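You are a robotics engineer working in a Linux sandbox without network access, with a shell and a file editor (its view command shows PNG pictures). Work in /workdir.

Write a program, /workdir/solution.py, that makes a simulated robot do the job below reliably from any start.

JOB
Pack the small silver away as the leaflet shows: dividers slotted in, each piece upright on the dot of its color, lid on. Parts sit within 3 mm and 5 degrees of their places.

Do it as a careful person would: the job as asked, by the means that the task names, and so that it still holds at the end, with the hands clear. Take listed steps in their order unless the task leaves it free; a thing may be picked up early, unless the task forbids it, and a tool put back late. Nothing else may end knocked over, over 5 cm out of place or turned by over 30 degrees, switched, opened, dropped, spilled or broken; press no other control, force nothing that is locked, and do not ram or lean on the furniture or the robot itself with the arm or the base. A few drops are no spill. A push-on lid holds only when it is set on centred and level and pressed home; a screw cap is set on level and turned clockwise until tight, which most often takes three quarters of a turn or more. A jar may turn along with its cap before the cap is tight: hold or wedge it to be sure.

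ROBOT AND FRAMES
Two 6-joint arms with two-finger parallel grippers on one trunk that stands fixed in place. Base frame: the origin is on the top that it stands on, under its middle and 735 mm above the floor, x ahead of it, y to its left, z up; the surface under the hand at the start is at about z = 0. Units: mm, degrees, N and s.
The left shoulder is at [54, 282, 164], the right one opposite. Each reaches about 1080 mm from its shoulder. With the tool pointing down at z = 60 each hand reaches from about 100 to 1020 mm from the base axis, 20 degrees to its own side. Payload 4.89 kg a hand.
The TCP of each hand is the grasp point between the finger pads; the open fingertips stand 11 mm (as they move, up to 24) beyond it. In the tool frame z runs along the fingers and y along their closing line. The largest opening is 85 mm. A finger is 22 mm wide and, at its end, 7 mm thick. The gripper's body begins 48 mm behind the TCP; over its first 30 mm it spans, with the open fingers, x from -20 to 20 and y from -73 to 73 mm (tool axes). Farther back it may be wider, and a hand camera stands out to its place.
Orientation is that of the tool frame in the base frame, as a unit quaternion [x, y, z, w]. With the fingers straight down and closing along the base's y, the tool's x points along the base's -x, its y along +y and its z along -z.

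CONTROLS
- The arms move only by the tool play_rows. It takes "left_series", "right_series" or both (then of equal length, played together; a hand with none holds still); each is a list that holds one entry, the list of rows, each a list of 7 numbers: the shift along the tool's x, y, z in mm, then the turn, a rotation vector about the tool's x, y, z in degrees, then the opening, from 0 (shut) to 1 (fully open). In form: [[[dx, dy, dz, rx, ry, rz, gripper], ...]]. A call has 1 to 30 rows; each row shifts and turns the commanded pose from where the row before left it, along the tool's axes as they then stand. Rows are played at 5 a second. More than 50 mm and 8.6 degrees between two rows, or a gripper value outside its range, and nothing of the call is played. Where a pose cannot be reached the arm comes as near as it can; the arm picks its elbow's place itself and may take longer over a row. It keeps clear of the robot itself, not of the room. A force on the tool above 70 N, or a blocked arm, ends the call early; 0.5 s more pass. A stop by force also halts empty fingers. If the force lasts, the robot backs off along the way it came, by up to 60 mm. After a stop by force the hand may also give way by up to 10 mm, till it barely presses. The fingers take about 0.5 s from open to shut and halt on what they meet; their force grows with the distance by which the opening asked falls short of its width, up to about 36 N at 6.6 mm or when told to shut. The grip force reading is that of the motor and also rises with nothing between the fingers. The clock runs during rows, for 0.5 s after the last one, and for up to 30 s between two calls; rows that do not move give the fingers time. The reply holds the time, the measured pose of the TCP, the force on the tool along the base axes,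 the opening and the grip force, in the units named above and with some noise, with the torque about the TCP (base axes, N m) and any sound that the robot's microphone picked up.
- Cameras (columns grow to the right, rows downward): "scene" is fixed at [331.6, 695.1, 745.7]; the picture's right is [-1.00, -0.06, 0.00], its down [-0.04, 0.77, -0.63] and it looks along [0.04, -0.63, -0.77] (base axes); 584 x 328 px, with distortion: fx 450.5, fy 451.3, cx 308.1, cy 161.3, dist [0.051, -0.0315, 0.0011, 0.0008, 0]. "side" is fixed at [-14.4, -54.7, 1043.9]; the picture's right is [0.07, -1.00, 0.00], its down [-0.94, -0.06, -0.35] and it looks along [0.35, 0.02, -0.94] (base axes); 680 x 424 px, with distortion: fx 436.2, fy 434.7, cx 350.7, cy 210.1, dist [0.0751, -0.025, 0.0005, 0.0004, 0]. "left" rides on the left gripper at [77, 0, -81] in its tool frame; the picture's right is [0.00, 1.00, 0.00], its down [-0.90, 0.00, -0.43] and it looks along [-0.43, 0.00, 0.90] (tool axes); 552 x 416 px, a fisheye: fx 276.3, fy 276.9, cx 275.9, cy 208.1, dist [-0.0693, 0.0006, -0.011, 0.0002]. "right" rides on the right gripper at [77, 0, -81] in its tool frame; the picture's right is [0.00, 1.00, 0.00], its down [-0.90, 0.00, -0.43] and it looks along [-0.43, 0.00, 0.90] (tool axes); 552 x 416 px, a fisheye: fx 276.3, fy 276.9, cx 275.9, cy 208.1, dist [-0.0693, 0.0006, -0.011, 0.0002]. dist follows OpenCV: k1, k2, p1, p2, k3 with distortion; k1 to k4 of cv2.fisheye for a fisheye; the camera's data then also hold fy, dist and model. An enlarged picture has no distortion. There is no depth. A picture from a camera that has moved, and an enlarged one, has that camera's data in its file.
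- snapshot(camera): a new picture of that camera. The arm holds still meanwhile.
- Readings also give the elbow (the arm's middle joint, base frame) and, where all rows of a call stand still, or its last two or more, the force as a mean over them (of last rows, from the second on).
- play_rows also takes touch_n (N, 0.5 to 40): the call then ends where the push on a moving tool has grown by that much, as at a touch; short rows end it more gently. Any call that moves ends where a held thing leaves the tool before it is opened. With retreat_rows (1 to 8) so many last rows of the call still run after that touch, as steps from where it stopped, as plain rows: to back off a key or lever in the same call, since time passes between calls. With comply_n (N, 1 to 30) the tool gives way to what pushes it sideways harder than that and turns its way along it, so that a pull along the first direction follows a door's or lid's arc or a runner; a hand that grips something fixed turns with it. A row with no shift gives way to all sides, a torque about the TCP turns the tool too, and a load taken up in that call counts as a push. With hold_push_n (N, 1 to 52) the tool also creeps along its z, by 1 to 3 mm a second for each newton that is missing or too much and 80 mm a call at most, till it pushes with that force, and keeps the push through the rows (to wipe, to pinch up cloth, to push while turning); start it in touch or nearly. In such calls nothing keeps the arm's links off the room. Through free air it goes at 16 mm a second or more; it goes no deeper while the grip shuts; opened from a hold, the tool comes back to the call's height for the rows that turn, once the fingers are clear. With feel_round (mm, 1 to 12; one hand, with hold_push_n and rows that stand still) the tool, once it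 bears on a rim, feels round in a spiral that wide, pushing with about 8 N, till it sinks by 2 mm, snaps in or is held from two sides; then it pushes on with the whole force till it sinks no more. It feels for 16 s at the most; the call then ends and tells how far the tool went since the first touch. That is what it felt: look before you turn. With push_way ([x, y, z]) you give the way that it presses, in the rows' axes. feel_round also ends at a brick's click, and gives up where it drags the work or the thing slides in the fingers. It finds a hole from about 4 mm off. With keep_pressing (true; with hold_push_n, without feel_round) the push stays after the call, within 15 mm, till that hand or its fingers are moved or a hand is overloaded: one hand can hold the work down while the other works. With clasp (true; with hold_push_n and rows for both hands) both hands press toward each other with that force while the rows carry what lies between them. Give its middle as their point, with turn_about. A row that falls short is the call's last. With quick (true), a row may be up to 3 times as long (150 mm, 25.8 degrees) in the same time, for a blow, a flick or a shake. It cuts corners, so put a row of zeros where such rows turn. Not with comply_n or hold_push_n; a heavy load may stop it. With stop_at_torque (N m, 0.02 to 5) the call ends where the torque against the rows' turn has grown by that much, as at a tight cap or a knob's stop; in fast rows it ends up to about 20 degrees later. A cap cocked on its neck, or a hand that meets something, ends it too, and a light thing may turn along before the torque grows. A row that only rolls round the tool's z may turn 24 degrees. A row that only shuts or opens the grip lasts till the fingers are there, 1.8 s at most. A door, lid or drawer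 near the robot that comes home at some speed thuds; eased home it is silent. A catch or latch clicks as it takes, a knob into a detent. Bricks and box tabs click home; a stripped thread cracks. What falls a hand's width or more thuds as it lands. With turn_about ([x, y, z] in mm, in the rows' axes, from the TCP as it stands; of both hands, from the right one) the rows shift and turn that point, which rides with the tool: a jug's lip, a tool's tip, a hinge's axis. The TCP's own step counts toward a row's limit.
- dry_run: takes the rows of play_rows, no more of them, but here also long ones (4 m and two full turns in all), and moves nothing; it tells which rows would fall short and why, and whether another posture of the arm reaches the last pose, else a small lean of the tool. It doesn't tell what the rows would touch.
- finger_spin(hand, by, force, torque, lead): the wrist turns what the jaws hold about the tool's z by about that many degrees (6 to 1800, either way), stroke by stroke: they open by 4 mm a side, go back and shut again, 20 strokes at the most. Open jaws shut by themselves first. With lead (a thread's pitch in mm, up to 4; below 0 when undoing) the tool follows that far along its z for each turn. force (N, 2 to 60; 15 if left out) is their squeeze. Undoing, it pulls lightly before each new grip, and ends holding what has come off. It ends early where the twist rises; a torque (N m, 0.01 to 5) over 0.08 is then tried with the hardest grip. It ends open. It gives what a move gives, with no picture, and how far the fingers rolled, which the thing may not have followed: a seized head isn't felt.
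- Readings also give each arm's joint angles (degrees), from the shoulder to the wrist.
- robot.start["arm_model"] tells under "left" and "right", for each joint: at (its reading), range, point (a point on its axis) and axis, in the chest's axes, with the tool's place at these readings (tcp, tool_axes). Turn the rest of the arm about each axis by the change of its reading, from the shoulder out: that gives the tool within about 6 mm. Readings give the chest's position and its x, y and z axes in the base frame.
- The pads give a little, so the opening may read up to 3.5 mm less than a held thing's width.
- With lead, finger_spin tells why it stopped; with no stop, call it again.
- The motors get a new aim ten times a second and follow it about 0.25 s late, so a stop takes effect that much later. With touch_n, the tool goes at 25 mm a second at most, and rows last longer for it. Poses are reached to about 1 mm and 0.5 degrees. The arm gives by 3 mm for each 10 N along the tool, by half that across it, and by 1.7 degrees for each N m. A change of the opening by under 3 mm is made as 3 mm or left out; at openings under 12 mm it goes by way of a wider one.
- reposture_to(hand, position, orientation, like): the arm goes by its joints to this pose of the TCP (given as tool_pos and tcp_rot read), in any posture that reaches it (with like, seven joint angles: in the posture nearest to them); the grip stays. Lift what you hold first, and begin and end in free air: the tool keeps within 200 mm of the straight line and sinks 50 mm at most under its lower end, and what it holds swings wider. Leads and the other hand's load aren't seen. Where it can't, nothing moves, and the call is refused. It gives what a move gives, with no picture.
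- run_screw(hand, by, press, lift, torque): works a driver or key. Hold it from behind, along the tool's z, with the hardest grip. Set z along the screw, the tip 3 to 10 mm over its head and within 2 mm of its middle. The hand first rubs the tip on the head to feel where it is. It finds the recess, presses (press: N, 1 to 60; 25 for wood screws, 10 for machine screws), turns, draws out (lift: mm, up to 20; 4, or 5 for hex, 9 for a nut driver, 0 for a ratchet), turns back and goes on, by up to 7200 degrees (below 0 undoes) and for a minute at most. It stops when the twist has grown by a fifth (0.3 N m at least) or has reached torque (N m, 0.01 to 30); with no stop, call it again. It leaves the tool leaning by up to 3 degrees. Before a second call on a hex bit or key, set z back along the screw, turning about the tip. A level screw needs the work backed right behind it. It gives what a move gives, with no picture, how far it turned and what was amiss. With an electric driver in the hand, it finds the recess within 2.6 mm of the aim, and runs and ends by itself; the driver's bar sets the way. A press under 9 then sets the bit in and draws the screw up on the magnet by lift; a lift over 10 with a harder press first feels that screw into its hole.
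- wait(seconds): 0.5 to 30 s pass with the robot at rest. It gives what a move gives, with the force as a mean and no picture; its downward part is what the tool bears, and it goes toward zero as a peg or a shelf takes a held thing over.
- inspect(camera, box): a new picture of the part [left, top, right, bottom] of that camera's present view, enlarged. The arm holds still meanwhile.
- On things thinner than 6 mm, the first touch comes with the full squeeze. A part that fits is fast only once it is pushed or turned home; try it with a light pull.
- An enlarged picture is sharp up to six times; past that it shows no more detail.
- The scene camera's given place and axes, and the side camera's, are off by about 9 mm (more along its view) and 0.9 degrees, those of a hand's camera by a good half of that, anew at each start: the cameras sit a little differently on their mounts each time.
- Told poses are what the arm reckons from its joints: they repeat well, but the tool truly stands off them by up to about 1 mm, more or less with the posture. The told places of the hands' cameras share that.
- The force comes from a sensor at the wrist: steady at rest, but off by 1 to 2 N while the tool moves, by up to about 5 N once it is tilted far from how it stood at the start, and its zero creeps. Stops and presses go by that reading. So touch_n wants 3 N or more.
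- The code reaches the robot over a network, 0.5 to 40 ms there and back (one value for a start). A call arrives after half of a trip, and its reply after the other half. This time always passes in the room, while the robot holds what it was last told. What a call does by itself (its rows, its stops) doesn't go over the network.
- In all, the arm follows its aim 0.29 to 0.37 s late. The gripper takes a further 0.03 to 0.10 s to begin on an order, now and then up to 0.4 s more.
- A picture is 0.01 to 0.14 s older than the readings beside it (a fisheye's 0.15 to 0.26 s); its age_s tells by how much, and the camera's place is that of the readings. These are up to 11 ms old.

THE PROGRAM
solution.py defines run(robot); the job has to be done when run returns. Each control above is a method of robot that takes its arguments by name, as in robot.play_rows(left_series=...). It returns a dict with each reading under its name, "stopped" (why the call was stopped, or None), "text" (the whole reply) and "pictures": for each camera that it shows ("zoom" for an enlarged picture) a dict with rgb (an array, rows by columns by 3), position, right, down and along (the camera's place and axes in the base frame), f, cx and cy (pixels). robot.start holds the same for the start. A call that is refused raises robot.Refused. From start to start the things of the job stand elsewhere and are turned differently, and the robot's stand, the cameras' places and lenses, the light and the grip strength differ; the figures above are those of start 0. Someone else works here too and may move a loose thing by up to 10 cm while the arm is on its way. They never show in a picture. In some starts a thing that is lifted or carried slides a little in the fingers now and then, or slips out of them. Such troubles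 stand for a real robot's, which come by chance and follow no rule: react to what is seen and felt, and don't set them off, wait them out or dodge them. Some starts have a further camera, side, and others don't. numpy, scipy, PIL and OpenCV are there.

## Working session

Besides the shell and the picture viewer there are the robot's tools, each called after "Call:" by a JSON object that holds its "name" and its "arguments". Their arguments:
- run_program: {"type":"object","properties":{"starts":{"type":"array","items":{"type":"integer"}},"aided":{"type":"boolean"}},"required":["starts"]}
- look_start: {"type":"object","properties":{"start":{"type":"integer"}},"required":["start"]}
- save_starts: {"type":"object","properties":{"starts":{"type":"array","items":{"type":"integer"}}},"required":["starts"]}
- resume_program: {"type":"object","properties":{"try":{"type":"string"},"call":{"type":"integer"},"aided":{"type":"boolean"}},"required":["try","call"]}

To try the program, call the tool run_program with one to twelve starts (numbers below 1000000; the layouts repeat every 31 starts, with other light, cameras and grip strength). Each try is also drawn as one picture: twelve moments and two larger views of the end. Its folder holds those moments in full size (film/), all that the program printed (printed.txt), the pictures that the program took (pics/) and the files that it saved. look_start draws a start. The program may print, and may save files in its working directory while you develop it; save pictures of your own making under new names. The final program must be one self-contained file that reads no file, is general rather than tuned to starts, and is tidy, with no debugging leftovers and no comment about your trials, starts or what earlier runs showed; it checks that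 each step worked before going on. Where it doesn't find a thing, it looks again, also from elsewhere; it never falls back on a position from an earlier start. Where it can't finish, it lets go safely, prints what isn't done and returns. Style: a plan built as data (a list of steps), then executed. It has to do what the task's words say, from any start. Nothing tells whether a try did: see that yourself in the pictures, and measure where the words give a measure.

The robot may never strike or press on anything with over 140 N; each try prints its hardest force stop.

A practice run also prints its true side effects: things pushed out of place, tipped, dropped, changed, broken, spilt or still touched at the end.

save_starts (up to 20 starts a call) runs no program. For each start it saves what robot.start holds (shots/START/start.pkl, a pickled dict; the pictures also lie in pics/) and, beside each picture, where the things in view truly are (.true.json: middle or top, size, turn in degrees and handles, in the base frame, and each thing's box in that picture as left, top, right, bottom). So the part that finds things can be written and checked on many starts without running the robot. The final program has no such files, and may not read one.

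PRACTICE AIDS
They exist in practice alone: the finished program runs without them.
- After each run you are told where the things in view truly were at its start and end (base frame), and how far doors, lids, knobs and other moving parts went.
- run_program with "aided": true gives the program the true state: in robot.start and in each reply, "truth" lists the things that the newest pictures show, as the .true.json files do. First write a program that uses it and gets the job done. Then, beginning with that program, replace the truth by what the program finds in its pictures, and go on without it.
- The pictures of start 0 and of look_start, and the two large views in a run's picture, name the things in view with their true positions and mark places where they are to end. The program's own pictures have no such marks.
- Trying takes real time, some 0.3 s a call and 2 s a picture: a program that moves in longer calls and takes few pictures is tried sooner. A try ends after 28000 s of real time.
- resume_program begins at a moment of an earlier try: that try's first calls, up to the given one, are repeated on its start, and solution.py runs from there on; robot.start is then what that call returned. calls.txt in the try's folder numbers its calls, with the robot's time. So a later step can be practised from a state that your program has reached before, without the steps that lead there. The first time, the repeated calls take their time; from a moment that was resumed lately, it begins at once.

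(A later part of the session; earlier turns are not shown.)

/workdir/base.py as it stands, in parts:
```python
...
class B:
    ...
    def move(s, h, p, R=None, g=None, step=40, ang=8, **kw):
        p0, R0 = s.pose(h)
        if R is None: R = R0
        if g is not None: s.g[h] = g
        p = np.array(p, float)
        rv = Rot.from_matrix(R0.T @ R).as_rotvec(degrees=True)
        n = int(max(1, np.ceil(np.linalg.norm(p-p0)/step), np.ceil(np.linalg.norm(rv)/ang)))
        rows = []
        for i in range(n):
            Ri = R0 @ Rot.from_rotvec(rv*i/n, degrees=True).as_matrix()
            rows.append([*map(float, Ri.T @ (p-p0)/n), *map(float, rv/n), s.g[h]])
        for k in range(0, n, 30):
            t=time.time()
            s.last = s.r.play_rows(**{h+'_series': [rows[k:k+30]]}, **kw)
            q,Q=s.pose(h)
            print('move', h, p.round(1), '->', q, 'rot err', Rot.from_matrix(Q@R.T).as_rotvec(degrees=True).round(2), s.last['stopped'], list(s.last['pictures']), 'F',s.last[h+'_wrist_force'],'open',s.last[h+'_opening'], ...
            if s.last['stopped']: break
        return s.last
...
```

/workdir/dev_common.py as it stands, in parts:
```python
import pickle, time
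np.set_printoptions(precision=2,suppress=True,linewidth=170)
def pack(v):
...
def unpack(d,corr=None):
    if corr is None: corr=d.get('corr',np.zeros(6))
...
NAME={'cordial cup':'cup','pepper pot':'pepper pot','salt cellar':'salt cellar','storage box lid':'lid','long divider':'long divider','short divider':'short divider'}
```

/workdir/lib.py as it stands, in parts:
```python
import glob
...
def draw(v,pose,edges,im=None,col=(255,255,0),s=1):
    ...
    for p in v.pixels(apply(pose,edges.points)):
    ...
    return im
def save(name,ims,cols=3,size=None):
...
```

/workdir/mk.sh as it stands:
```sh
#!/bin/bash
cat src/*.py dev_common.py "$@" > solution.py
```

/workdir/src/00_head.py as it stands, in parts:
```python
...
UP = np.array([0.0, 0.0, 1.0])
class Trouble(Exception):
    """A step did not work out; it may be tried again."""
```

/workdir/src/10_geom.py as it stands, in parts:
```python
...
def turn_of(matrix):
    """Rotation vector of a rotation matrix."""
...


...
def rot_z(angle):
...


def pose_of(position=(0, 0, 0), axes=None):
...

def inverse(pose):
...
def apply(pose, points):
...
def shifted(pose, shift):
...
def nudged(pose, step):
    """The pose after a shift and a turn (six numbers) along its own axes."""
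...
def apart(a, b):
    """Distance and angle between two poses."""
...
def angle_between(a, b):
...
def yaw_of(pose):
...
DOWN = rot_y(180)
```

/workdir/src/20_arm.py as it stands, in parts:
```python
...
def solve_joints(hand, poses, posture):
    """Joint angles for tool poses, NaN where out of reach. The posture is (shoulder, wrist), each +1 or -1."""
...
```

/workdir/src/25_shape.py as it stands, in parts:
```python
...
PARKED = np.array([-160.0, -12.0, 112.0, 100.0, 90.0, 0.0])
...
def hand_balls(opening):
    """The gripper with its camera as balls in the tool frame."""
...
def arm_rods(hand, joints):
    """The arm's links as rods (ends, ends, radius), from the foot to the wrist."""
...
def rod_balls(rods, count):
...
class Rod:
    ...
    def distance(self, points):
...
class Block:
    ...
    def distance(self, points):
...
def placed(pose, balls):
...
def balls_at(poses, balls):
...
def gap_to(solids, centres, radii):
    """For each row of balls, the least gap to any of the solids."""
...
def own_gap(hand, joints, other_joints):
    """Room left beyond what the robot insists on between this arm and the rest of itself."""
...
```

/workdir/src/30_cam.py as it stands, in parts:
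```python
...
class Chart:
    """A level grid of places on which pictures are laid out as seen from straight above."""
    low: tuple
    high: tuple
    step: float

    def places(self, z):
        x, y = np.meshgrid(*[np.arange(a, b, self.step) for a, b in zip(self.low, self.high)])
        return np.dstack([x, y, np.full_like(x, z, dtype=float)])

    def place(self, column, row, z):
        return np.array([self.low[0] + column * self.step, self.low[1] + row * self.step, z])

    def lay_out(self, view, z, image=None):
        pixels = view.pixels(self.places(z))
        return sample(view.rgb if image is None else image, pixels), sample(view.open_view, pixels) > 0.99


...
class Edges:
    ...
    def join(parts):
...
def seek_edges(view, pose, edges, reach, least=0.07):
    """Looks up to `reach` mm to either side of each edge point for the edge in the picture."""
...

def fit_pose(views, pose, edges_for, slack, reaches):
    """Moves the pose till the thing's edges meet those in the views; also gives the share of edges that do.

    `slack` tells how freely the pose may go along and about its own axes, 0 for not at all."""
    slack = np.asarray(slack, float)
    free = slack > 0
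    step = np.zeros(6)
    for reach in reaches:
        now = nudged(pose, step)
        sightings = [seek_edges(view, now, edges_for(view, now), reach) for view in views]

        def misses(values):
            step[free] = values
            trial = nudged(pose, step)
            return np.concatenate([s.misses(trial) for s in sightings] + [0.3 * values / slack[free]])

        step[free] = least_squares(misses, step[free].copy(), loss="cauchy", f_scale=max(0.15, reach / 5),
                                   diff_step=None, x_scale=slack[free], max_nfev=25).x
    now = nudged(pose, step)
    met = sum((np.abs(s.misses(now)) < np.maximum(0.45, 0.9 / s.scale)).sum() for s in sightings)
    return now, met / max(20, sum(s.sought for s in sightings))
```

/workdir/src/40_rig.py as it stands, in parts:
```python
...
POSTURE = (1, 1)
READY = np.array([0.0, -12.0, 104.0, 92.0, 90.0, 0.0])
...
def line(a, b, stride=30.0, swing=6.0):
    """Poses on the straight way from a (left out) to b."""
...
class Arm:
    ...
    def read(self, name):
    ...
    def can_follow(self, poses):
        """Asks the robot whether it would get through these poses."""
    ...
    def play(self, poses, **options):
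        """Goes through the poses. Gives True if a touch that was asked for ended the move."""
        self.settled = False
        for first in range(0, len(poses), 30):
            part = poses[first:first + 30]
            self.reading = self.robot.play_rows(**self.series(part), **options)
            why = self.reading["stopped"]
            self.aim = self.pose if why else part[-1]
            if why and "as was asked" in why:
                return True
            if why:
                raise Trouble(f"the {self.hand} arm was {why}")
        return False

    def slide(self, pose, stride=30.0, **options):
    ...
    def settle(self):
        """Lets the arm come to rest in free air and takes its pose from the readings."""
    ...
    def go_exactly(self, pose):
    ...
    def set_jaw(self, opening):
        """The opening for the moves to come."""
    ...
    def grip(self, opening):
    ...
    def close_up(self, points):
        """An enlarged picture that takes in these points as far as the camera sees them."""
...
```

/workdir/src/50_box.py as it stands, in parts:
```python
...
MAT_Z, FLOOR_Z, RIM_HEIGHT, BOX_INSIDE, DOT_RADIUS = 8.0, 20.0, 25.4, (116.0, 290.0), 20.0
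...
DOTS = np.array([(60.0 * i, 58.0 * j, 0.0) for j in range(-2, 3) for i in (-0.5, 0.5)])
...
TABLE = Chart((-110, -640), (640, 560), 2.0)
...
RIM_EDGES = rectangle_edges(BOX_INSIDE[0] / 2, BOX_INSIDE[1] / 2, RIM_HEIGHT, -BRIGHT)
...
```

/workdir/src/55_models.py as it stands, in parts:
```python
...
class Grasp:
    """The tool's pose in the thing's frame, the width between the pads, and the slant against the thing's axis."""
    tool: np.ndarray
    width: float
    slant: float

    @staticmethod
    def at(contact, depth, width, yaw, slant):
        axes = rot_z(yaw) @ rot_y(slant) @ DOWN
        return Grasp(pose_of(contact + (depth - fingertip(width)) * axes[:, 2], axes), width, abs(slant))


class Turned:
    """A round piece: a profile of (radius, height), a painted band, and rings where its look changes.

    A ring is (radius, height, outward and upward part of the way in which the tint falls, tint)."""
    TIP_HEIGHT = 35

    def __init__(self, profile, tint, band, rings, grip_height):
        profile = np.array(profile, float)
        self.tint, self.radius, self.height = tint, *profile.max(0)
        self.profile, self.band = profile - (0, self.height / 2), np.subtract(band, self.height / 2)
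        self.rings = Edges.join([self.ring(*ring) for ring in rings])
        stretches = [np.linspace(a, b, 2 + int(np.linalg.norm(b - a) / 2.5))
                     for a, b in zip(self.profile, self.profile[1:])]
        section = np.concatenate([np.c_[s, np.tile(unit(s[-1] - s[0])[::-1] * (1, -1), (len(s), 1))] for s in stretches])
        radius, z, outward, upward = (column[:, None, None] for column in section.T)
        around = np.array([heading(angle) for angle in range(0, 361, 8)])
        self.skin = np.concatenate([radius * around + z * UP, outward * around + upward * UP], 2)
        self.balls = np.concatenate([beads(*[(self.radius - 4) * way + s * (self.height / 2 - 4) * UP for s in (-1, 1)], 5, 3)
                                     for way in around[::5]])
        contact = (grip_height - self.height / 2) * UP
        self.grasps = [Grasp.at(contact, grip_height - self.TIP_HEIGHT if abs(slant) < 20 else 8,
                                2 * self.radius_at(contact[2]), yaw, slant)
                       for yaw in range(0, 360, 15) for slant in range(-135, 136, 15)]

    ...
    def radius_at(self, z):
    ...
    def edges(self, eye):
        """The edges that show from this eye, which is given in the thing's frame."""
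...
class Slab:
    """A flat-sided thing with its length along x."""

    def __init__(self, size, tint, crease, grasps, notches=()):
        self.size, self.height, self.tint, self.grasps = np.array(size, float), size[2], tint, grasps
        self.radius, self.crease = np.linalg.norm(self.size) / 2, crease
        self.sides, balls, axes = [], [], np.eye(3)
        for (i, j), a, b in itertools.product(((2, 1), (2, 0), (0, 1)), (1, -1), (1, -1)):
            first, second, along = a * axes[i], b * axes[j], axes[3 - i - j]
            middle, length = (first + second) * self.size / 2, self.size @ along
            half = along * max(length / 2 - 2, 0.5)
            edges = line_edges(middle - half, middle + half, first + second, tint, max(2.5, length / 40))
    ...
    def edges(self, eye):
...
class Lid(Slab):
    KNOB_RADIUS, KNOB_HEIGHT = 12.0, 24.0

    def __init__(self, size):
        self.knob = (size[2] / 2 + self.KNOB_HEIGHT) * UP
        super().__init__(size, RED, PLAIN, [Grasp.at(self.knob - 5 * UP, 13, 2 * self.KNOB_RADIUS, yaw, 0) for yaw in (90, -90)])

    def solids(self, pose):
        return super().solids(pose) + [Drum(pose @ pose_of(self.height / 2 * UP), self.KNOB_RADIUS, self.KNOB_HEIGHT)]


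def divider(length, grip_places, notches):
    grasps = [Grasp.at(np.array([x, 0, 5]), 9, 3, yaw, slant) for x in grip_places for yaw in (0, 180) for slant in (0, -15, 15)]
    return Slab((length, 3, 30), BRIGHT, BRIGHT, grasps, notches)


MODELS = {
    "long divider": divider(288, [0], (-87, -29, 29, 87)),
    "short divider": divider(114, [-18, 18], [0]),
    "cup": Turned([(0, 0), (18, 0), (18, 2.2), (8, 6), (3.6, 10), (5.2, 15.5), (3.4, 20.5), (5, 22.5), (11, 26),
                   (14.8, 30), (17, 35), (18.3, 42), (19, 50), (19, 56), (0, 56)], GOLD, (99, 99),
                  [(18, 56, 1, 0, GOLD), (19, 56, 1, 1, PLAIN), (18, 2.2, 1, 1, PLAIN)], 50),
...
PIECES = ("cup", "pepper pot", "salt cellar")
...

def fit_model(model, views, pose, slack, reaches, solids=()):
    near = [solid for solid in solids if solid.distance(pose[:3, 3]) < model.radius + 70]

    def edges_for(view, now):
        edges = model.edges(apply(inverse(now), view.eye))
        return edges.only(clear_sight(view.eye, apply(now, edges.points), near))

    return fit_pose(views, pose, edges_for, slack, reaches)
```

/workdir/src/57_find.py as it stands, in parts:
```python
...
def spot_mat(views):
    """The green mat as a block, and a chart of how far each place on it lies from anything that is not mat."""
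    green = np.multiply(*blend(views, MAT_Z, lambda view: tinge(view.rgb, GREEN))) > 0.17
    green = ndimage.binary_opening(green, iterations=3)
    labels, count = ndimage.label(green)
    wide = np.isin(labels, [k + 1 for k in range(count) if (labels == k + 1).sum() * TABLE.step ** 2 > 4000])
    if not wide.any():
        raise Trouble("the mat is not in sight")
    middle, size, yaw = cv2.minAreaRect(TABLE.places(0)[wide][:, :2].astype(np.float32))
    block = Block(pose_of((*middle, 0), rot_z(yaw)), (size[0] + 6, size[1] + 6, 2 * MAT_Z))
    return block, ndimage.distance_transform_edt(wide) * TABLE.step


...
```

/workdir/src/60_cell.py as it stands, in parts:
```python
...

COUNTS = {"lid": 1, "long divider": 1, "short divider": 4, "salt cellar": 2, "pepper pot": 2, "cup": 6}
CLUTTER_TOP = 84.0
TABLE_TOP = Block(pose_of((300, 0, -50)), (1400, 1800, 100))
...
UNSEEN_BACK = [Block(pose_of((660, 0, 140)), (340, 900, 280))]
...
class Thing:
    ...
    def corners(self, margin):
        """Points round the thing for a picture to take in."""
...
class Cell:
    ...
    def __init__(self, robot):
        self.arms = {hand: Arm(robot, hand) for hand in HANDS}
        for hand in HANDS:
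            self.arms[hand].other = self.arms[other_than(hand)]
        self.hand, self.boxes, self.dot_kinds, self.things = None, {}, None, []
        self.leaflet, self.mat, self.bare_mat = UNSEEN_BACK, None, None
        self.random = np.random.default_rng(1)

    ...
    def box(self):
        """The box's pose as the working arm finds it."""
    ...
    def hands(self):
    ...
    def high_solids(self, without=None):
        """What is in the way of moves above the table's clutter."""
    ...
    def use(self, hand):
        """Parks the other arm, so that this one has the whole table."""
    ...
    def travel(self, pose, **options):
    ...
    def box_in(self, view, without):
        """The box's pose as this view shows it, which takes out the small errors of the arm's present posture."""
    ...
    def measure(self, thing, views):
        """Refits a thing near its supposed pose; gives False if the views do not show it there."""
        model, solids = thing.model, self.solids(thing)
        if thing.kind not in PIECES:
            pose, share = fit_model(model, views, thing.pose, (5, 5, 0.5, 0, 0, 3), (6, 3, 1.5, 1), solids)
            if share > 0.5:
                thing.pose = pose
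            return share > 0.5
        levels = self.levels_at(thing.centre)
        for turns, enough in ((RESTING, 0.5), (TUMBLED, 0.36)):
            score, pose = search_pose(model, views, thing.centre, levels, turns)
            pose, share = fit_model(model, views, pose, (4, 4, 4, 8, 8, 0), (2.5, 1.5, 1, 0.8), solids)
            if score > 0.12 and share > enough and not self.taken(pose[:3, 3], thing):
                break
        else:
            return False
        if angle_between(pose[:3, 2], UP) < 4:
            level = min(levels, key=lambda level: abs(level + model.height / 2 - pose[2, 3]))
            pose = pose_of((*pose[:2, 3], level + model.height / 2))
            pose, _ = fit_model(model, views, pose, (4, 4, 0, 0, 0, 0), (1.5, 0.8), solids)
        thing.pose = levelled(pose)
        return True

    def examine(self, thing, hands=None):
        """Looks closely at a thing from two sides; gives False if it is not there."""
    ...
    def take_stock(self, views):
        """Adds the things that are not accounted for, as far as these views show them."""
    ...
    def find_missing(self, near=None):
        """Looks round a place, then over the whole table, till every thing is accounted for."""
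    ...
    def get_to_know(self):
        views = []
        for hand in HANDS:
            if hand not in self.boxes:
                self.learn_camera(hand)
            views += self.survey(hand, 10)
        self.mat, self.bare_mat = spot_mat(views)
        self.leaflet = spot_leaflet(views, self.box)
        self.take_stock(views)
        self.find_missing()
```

```bash
cd /workdir && python3 - <<'E'
s=open('src/30_cam.py').read()
old=s[s.index('def fit_pose('):]
new='''def fit_pose(views, pose, edges_for, slack, reaches, axes=None):
    """Moves the pose till the thing's edges meet those in the views; also gives the share of edges that do.

    `slack` tells how freely the pose may go along and about the axes (its own if left out), 0 for not at all."""
    slack = np.asarray(slack, float)
    free = slack > 0
    step = np.zeros(6)
    frame = pose if axes is None else pose_of(pose[:3, 3], axes)
    offset = inverse(frame) @ pose
    for reach in reaches:
        now = nudged(frame, step) @ offset
        sightings = [seek_edges(view, now, edges_for(view, now), reach) for view in views]

        def misses(values):
            step[free] = values
            trial = nudged(frame, step) @ offset
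            return np.concatenate([s.misses(trial) for s in sightings] + [0.3 * values / slack[free]])

        step[free] = least_squares(misses, step[free].copy(), loss="cauchy", f_scale=max(0.15, reach / 5),
                                   x_scale=slack[free], max_nfev=25).x
    now = nudged(frame, step) @ offset
    met = sum((np.abs(s.misses(now)) < np.maximum(0.45, 0.9 / s.scale)).sum() for s in sightings)
    return now, met / max(20, sum(s.sought for s in sightings))


'''
s=s.replace(old,new); open('src/30_cam.py','w').write(s)

s=open('src/55_models.py').read()
s=s.replace('''    """The tool's pose in the thing's frame, the width between the pads, and the slant against the thing's axis."""
    tool: np.ndarray
    width: float
    slant: float
''','''    """The tool's pose in the thing's frame, and the width between the pads."""
    tool: np.ndarray
    width: float
''')
s=s.replace("axes[:, 2], axes), width, abs(slant))","axes[:, 2], axes), width)")
s=s.replace('''                                2 * self.radius_at(contact[2]), yaw, slant)
                       for yaw in range(0, 360, 15) for slant in range(-135, 136, 15)]''','''                                2 * self.radius_at(contact[2]), 0, slant) for slant in sorted(range(-135, 136, 15), key=abs)]''')
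s=s.replace('''    TIP_HEIGHT = 35
''','''    TIP_HEIGHT = 35
    symmetries = np.array([pose_of(axes=rot_z(yaw)) for yaw in range(0, 360, 15)])
''')
s=s.replace('''    """A flat-sided thing with its length along x."""
''','''    """A flat-sided thing with its length along x."""
    symmetries = np.array([np.eye(4), pose_of(axes=rot_z(180))])
''')
s=s.replace('''    KNOB_RADIUS, KNOB_HEIGHT = 12.0, 24.0
''','''    KNOB_RADIUS, KNOB_HEIGHT = 12.0, 24.0
    symmetries = np.eye(4)[None]
''')
s=s.replace("9, 3, yaw, slant) for x in grip_places for yaw in (0, 180) for slant in (0, -15, 15)]","9, 3, 0, slant) for slant in (0, -15, 15) for x in grip_places]")
s=s.replace("def fit_model(model, views, pose, slack, reaches, solids=()):","def fit_model(model, views, pose, slack, reaches, solids=(), axes=None):")
s=s.replace("return fit_pose(views, pose, edges_for, slack, reaches)","return fit_pose(views, pose, edges_for, slack, reaches, axes)")
open('src/55_models.py','w').write(s)

s=open('src/57_find.py').read()
s=s.replace('''    """The green mat as a block, and a chart of how far each place on it lies from anything that is not mat."""''','''    """The green mat as a block."""''')
s=s.replace('''    block = Block(pose_of((*middle, 0), rot_z(yaw)), (size[0] + 6, size[1] + 6, 2 * MAT_Z))
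    return block, ndimage.distance_transform_edt(wide) * TABLE.step''','''    return Block(pose_of((*middle, 0), rot_z(yaw)), (size[0] + 6, size[1] + 6, 2 * MAT_Z))''')
open('src/57_find.py','w').write(s)
s=open('src/60_cell.py').read()
s=s.replace("self.leaflet, self.mat, self.bare_mat = UNSEEN_BACK, None, None","self.leaflet, self.mat, self.holders = UNSEEN_BACK, None, []")
s=s.replace("self.mat, self.bare_mat = spot_mat(views)","self.mat = spot_mat(views)")
s=s.replace('''        self.take_stock(views)
        self.find_missing()
''','''        self.take_stock(views)
        self.find_missing()
        self.holders = [Block(thing.pose @ pose_of((0, 0, -11)), (thing.model.size[0], 18, 9))
                        for thing in self.things if "divider" in thing.kind]
''')
open('src/60_cell.py','w').write(s)
E
cat > src/70_hands.py <<'E'
# ---------------------------------------------------------------- moving things

LEVEL = np.eye(3)
FINGER_PLAY = 13.0
LEAST_GAP = 1.5


@dataclass
class Way:
    """How a hand gets to a thing in this pose and away again: shifts of the tool, from the grasp up to free air."""
    hand: str
    pose: np.ndarray
    shifts: list
    cost: float


def way_points(shifts, stride=7.0):
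    return np.concatenate([np.linspace(a, b, 2 + int(np.linalg.norm(b - a) / stride))[1:] for a, b in zip(shifts, shifts[1:])])


def crowding(gap, comfort):
    """A cost that grows as a gap shrinks below what is comfortable."""
    return np.where(gap < LEAST_GAP, np.inf, 10 * np.maximum(1 - gap / comfort, 0) ** 2)


class Handler(Cell):
    """Picks things up and sets them down."""

    def __init__(self, robot):
        super().__init__(robot)
        self.held, self.grasp, self.origin = None, None, None
        self.exit, self.ruled_out = [], []

    # ------------------------------------------------------------ planning

    def pose_costs(self, hand, tools, balls, solids):
        """How awkward it is for the arm to take up each of these tool poses."""
        joints = solve_joints(hand, tools, POSTURE)
        fine = ~np.isnan(joints).any(1) & (np.abs(joints[:, 4] - 90) < 68) & (np.abs(joints[:, 5]) < 166)
        costs = np.full(len(tools), np.inf)
        if fine.any():
            joints, centres = joints[fine], balls_at(tools[fine], balls)
            near = [solid for solid in solids if solid.distance(tools[0, :3, 3]) < 330]
            links = gap_to(self.high_solids()[1:], *rod_balls(arm_rods(hand, joints)[4:], 5))
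            costs[fine] = (crowding(gap_to(near, centres, balls[:, 3]), 11) + crowding(links - 8, 25) / 3
                           + crowding(gap_to([TABLE_TOP, self.mat], centres, balls[:, 3]), 5) / 2
                           + crowding(own_gap(hand, joints, PARKED), 25) / 3)
        return costs

    def ways_out(self, thing, pose, tool, balls):
        """Shifts that take the hand above the clutter: straight up or, for a piece, first a little aside."""
        lowest = (apply(tool, balls[:, :3])[:, 2] - balls[:, 3]).min()
        rise = max(CLUTTER_TOP + 8 - min(lowest, pose[2, 3] - thing.model.lowest(pose[:3, :3])), 45)
        ahead = np.cross(tool[:3, 1], UP)
        asides = [-32 * tool[:3, 2], 35 * ahead, -35 * ahead] if thing.kind in PIECES else []
        return [[0 * UP, rise * UP]] + [[0 * UP, 4 * UP, 4 * UP + aside, aside * (1, 1, 0) + rise * UP] for aside in asides]

    def best_way(self, hand, thing, poses, grasp, limit=np.inf):
        """The best way for this grasp on a thing in one of the poses, or None if none costs less than the limit."""
        model, solids = thing.model, self.solids(thing)
        poses = np.concatenate([pose @ model.symmetries for pose in poses])
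        tools = poses @ grasp.tool
        fine = (np.abs(tools[:, 2, 1]) < 0.4) & (tools[:, 2, 2] < -0.2)
        for other_hand, tool in self.ruled_out:
            fine &= (other_hand != hand) | (np.abs(tools - tool)[:, :3] / (0.2, 0.2, 0.2, 15) > 1).any((1, 2))
        poses, tools = poses[fine], tools[fine]
        balls, load = hand_balls(grasp.width + FINGER_PLAY), placed(inverse(grasp.tool), model.balls)
        start = self.arms[hand].joints if hand == self.hand else READY
        effort = (np.degrees(np.arccos(np.clip(-tools[:, 2, 2], -1, 1))) / 28) ** 2 + 12 * tools[:, 2, 1] ** 2
        effort += np.nan_to_num(np.abs(solve_joints(hand, tools, POSTURE) - start)[:, 5]) / 250
        at_grasp, best = effort + self.pose_costs(hand, tools, balls, solids), None
        for k in np.argsort(at_grasp)[:10]:
            for shifts in self.ways_out(thing, poses[k], tools[k], balls):
                if at_grasp[k] + 0.4 * (len(shifts) - 2) >= limit:
                    break
                path = np.array([shifted(tools[k], shift) for shift in way_points(shifts)])
                cost = max(at_grasp[k], effort[k] + self.pose_costs(hand, path, balls, solids).max())
                cost += 0.4 * (len(shifts) - 2)
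                if thing.kind in PIECES and cost < limit:
                    brush = gap_to(model.solids(poses[k]), balls_at(path, balls), balls[:, 3]).min()
                    scrape = gap_to(solids, balls_at(path[1:], load), load[:, 3]).min()
                    cost += crowding(brush, 4.5) + crowding(max(scrape + 3, LEAST_GAP), 8)
                if cost < limit:
                    best, limit = Way(hand, poses[k], shifts, cost), cost
        return best

    def plan_move(self, thing, goals, limit):
        """The best grasp and way to fetch a thing so that it can be set down in one of the goal poses, or None."""
        best = None
        for hand in self.hands():
            change = 1.0 * (hand != self.hand)
            for grasp in thing.model.grasps:
                fetch = self.best_way(hand, thing, [thing.pose], grasp, limit - change)
                bring = fetch and self.best_way(hand, thing, goals, grasp, limit - change - fetch.cost)
                if bring:
                    best, limit = (grasp, fetch), change + fetch.cost + bring.cost
        return best

    def spare_places(self, thing, axes):
        """Poses for a piece on the roomiest free spots of the mat."""
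        spots = TABLE.places(MAT_Z + 12)[::8, ::8].reshape(-1, 3)
        inside = -Block(self.mat.pose, (*self.mat.size[:2], 999)).distance(spots)
        room = np.min([gap_to(self.solids(thing), spots[:, None], 0), gap_to(self.holders, spots[:, None], 25), 1.5 * inside], 0)
        chosen = []
        for k in np.argsort(-room):
            if room[k] > 44 and len(chosen) < 3 and all(np.linalg.norm(spots[k] - spot) > 70 for spot in chosen):
                chosen.append(spots[k])
        return [pose_of((*spot[:2], MAT_Z + thing.model.lowest(turn)), turn) for spot in chosen for turn in axes]

    # ------------------------------------------------------------ the moves

    def confirm(self, thing, view):
        """Refits a resting thing's place on the table from one view; gives False if the view does not show it there."""
        pose, share = fit_model(thing.model, [view], thing.pose, (3, 3, 0, 0, 0, 2), (4, 2, 1.2, 0.8), self.solids(thing), LEVEL)
        if share > 0.35:
            thing.pose = pose
        return share > 0.35

    def enter(self, route):
        """Follows a route of tool poses down from free air, ready to stop at the least touch."""
        poses = [pose for a, b in zip([self.arm.aim, *route], route) for pose in line(a, b, 5)]
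        if not self.arm.can_follow(poses):
            self.ruled_out.append((self.hand, route[-1]))
            raise Trouble(f"the {self.hand} arm can't get down there")
        self.exit = route[::-1]
        if self.arm.play(poses, touch_n=5):
            raise Trouble("something is in the way")

    def leave(self):
        """Takes the hand back up the way it came."""
        arm = self.arm
        while len(self.exit) > 1 and self.exit[0][2, 3] < arm.aim[2, 3] + 1:
            self.exit.pop(0)
        route, self.exit = [pose_of(pose[:3, 3], arm.aim[:3, :3]) for pose in self.exit], []
        arm.play([pose for a, b in zip([arm.aim, *route], route) for pose in line(a, b, 7)])

    def pick(self, thing, grasp, way):
        arm = self.use(way.hand)
        arm.set_jaw(grasp.width + FINGER_PLAY)
        thing.pose = way.pose
        self.travel(shifted(thing.pose @ grasp.tool, way.shifts[-1]))
        if not self.confirm(thing, arm.close_up(thing.corners(8))):
            raise Trouble(f"the {thing.kind} is no longer there")
        self.enter([shifted(thing.pose @ grasp.tool, shift) for shift in way.shifts[::-1]])
        arm.go_exactly(thing.pose @ grasp.tool)
        if not self.confirm(thing, arm.close_up(thing.corners(8))):
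            raise Trouble(f"the {thing.kind} is not between the fingers")
        tool = inverse(thing.pose) @ arm.pose
        if not grasp.width - 5 < arm.grip(0) < grasp.width + 2.5:
            arm.grip(grasp.width + FINGER_PLAY)
            raise Trouble(f"the fingers missed the {thing.kind}")
        tool[:3, 3] -= (tool[:3, 3] - grasp.tool[:3, 3]) @ tool[:3, 1] * tool[:3, 1]
        self.held, self.grasp, self.origin, thing.home = thing, Grasp(tool, grasp.width), thing.pose, None
        self.leave()

    def check_hold(self):
        """Looks how the held thing sits in the fingers; gives the view."""
        arm, thing = self.arm, self.held
        arm.settle()
        thing.pose = arm.pose @ inverse(self.grasp.tool)
        view = arm.close_up(thing.corners(8))
        pose, share = fit_model(thing.model, [view], thing.pose, (3, 0.3, 3, 0.5, 4, 0.5), (4, 2, 1.2, 0.8), axes=view.tool[:3, :3])
        if share < 0.3:
            raise Trouble(f"the {thing.kind} does not sit in the fingers as it should")
        thing.pose, self.grasp = pose, Grasp(inverse(pose) @ arm.pose, self.grasp.width)

    def put(self, goals, in_box):
        arm, thing = self.arm, self.held
        way = self.best_way(self.hand, thing, goals, self.grasp)
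        if way is None:
            raise Trouble(f"no way to set the {thing.kind} down")
        load = placed(inverse(self.grasp.tool), thing.model.balls)
        self.travel(shifted(way.pose @ self.grasp.tool, way.shifts[-1]), load=load, without=thing, stride=30)
        self.check_hold()
        goal = way.pose
        if in_box:
            view = arm.close_up(apply(self.box, RIM_EDGES.points))
            goal = self.box_in(view, None) @ inverse(self.box) @ goal
        tool = goal @ self.grasp.tool
        arm.go_exactly(shifted(tool, way.shifts[-1]))
        free = 4 if thing.kind in PIECES else 34
        self.enter([shifted(tool, shift) for shift in way.shifts[:0:-1]] + [shifted(tool, free * UP)])
        arm.go_exactly(shifted(tool, free * UP))
        touched = arm.slide(shifted(tool, -4 * UP), stride=1, touch_n=4 if thing.kind in PIECES else 12)
        short = arm.pose[2, 3] - tool[2, 3]
        self.note = (touched, short, arm.read("wrist_force"), arm.read("torque"))
        if short > 2.5:
            raise Trouble(f"the {thing.kind} does not go down")
        arm.grip(self.grasp.width + FINGER_PLAY)
        thing.pose, self.held = goal, None
        self.leave()
E
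cat > t8.py <<'E'
def show(label,**k): print(label,' '.join(f'{a}={np.round(b,2) if not isinstance(b,str) else b}' for a,b in k.items()))
class Spy:
    def __init__(s,r): s.r=r; s.start=r.start; s.Refused=r.Refused; s.truth=[]; s.n=0; s.last=None
    def __getattr__(s,name):
        f=getattr(s.r,name)
        def g(**k):
            o=f(**k); s.n+=1
            if o.get('pictures') and 'truth' in o: s.truth=o['truth']
            if o.get('stopped') and 'as was asked' not in o['stopped']: print('STOP',s.n,o['stopped'])
            s.last=o
            return o
        return g
def true_of(spy,kind,pos):
    c=[t for t in spy.truth if NAME.get(t['name'])==kind]
    return min(c,key=lambda t:np.linalg.norm(np.array(t['centre'])-pos)) if c else None
def instrument(spy):
    g=globals(); fm=g['fit_model']; cnt=[0]
    def fit(model,views,pose,slack,reaches,solids=(),axes=None):
        p,sh=fm(model,views,pose,slack,reaches,solids,axes)
        kind=[k for k,m in MODELS.items() if m is model][0]
        t=true_of(spy,kind,p[:3,3]); who=__import__('sys')._getframe(1).f_code.co_name
        err=p[:3,3]-t['centre']+(12*UP if kind=='lid' else 0) if t else np.full(3,np.nan)
        cnt[0]+=1
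        print(f' fit{cnt[0]} c{spy.n} {who} {kind} sh={sh:.2f} moved={np.round(p[:3,3]-pose[:3,3],1)} {apart(p,pose)[1]:.1f}deg err={np.round(err,1)} tilt={angle_between(p[:3,2],UP):.1f} yaw={yaw_of(p):.1f}/{t and t.get("yaw")}')
        pickle.dump(dict(views=[pack(v) for v in views],kind=kind,pose=pose,out=p,truth=t,solids=[(type(s).__name__,vars(s)) for s in solids],axes=axes,slack=slack,who=who),open(f'fit{cnt[0]}.pkl','wb'))
        return p,sh
    g['fit_model']=fit
def run(robot):
    spy=Spy(robot); c=Handler(spy); t0=time.time()
    c.get_to_know()
    pickle.dump(dict(corr={h:(a.correction,a.balance) for h,a in c.arms.items()},boxes=c.boxes,dots=c.dot_kinds,things=[(t.kind,t.pose) for t in c.things],leaflet=[vars(s) for s in c.leaflet],mat=vars(c.mat),holders=[vars(s) for s in c.holders],hand=c.hand),open('state.pkl','wb'))
    print('known at call',spy.n, spy.truth[:1])
    instrument(spy)
    places=[('long divider',pose_of((0,0,15),rot_z(90)))]+[('short divider',pose_of((0,y,15))) for y in (-87,-29,29,87)]
    places+=[(k,pose_of(d+MODELS[k].height/2*UP)) for kk in PIECES for k,d in zip(c.dot_kinds,DOTS) if k==kk]
    places+=[('lid',pose_of((0,0,32),rot_z(-90)))]
    for kind,home in places:
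        t=[t for t in c.things if t.kind==kind and t.home is None][0]
        print('==',kind,t.centre,spy.n,'%.0f'%(time.time()-t0))
        print('examine',c.examine(t))
        t1=time.time(); plan=c.plan_move(t,[c.box@home],25); print('plan %.1fs'%(time.time()-t1),plan and (plan[1].hand,plan[1].cost,np.round(turn_of(plan[0].tool[:3,:3]@DOWN)),plan[1].shifts))
        c.pick(t,*plan); print('grip',c.arm.opening,c.arm.read('wrist_force'))
        try: c.put([c.box@home],True)
        finally: print('note',getattr(c,'note',None))
        t.home=home
        c.confirm(t,c.arm.close_up(t.corners(8)))
E
./mk.sh t8.py; cat shots/3/pics/000_scene.true.json | head -c 700
```

```text
{"time_s": 0.0, "things": [{"name": "long divider", "centre": [315.0, 257.0, 23.0], "size": [288.0, 3.0, 30.0], "yaw": 0.0, "tilt": 0, "foot_top_z": [8.0, 38.0], "box": [290, 127, 338, 135]}, {"name": "short divider", "centre": [240.0, 317.0, 23.0], "size": [114.0, 3.0, 30.0], "yaw": 0.0, "tilt": 0, "foot_top_z": [8.0, 38.0], "box": [294, 119, 325, 126]}, {"name": "short divider", "centre": [240.0, 377.0, 23.0], "size": [114.0, 3.0, 30.0], "yaw": 0.0, "tilt": 0, "foot_top_z": [8.0, 38.0], "box": [294, 111, 324, 119]}, {"name": "short divider", "centre": [390.0, 317.0, 23.0], "size": [114.0, 3.0, 30.0], "yaw": 0.0, "tilt": 0, "foot_top_z": [8.0, 38.0], "box": [335, 119, 367, 126]}, {"name": "
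```

Call:
{"name": "run_program", "arguments": {"starts": [3], "aided": true}}

```text
start 3: the program crashed; ended at 307 s after 172 calls; force stops 0; side effects: long divider is still touched; picture: runs/015_start3/film.png
truly, at the start (base frame, mm): long divider middle [315.0, 257.0, 23.0], turned 0.0 degrees; short divider middle [240.0, 317.0, 23.0], turned 0.0 degrees; short divider middle [240.0, 377.0, 23.0], turned 0.0 degrees; short divider middle [390.0, 317.0, 23.0], turned 0.0 degrees; short divider middle [390.0, 377.0, 23.0], turned 0.0 degrees; salt cellar middle [135.0, -169.0, 27.0], turned 180.0 degrees; cordial cup middle [101.0, 71.0, 28.0], turned 50.0 degrees; cordial cup middle [374.0, -234.0, 36.0], turned 119.0 degrees; cordial cup middle [351.0, -158.0, 36.0], turned -90.0 degrees; pepper pot middle [237.0, -199.0, 36.0], turned -119.0 degrees; pepper pot middle [394.0, -310.0, 36.0], turned -86.0 degrees; cordial cup middle [213.0, -262.0, 36.0], turned -5.0 degrees; cordial cup middle [178.0, -336.0, 36.0], turned 33.0 degrees; cordial cup middle [302.0, -235.0, 36.0], turned -65.0 degrees; salt cellar middle [429.0, -158.0, 32.0], turned -90.0 degrees; storage box lid middle [403.0, 47.0, 52.0], turned -90.0 degrees
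truly, at the end (base frame, mm): long divider middle [233.0, 47.0, 47.0], turned -91.0 degrees; short divider middle [240.0, 317.0, 23.0], turned 0.0 degrees; short divider middle [240.0, 377.0, 23.0], turned 0.0 degrees; short divider middle [390.0, 317.0, 23.0], turned 0.0 degrees; short divider middle [390.0, 377.0, 23.0], turned 0.0 degrees; salt cellar middle [135.0, -169.0, 27.0], turned 180.0 degrees; cordial cup middle [101.0, 71.0, 28.0], turned 50.0 degrees; cordial cup middle [374.0, -234.0, 36.0], turned 119.0 degrees; cordial cup middle [351.0, -158.0, 36.0], turned -90.0 degrees; pepper pot middle [237.0, -199.0, 36.0], turned -119.0 degrees; pepper pot middle [394.0, -310.0, 36.0], turned -86.0 degrees; cordial cup middle [273.0, -324.0, 36.0], turned -14.0 degrees; cordial cup middle [178.0, -336.0, 36.0], turned 33.0 degrees; cordial cup middle [302.0, -235.0, 36.0], turned -65.0 degrees; salt cellar middle [429.0, -158.0, 32.0], turned -90.0 degrees; storage box lid middle [403.0, 47.0, 52.0], turned -90.0 degrees
known at call 130 [{'name': 'long divider', 'centre': [315.0, 257.0, 23.0], 'size': [288.0, 3.0, 30.0], 'yaw': 0.0, 'tilt': 0, 'foot_top_z': [8.0, 38.0]}]
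== long divider [316. 258.  23.] 130 176
 fit1 c136 measure long divider sh=0.83 moved=[-1.  -1.1  0.1] 0.0deg err=[-0.  -0.1  0.1] tilt=0.0 yaw=180.0/0.0
examine True
plan 0.1s ('right', np.float64(0.02329356527591246), array([ 0., -0.,  0.]), [array([0., 0., 0.]), array([ 0.  ,  0.  , 83.89])])
 fit2 c139 confirm long divider sh=1.00 moved=[-0.2 -0.1  0. ] 0.0deg err=[-0.3 -0.2  0.1] tilt=0.0 yaw=179.9/0.0
 fit3 c149 confirm long divider sh=0.97 moved=[-0.  -0.3  0. ] 0.0deg err=[-0.3 -0.5  0.1] tilt=0.0 yaw=179.9/0.0
grip 2.9 [-0.2  0.2 -0.3]
 fit4 c155 check_hold long divider sh=0.46 moved=[1.7 0.  0.2] 1.9deg err=[ 1.4  0.5 -0.3] tilt=1.8 yaw=90.9/-90.0
note (True, np.float64(11.089779778174886), array([0.1, 1.2, 1.6]), array([ 0.1 , -0.01,  0.02]))
Traceback (most recent call last):
  File "solution.py", line 1728, in run
    try: c.put([c.box@home],True)
         ~~~~~^^^^^^^^^^^^^^^^^^^
  File "solution.py", line 1673, in put
    raise Trouble(f"the {thing.kind} does not go down")
<run_path>.Trouble: the long divider does not go down
```

```bash
cd /workdir && cat > vf.py <<'E'
from lib import *
import sys
run=sys.argv[1]; ims=[]
for n in sys.argv[2:]:
    D=pickle.load(open(f'runs/{run}/fit{n}.pkl','rb')); m=MODELS[D['kind']]
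    for v in D['views']:
        v=unpack(v); s=max(1,int(700/v.rgb.shape[1]))
        im=cv2.resize((255*np.clip(v.rgb/255,0,1)**0.7*(0.6+0.4*v.open_view[...,None])).astype(np.uint8),None,fx=s,fy=s,interpolation=cv2.INTER_CUBIC)
        im=draw(v,D['out'],m.edges(apply(inverse(D['out']),v.eye)),im,(255,255,0),s)
        print(n,v.rgb.shape,v.lens.focal); ims.append(im)
save('a.png',ims,min(3,len(ims)))
E
python3 vf.py 015_start3 2 3 4
```

```text
2 (552, 552, 3) [350.5 350.5]
3 (552, 552, 3) [283.1 283.1]
4 (552, 552, 3) [273.8 273.8]
```

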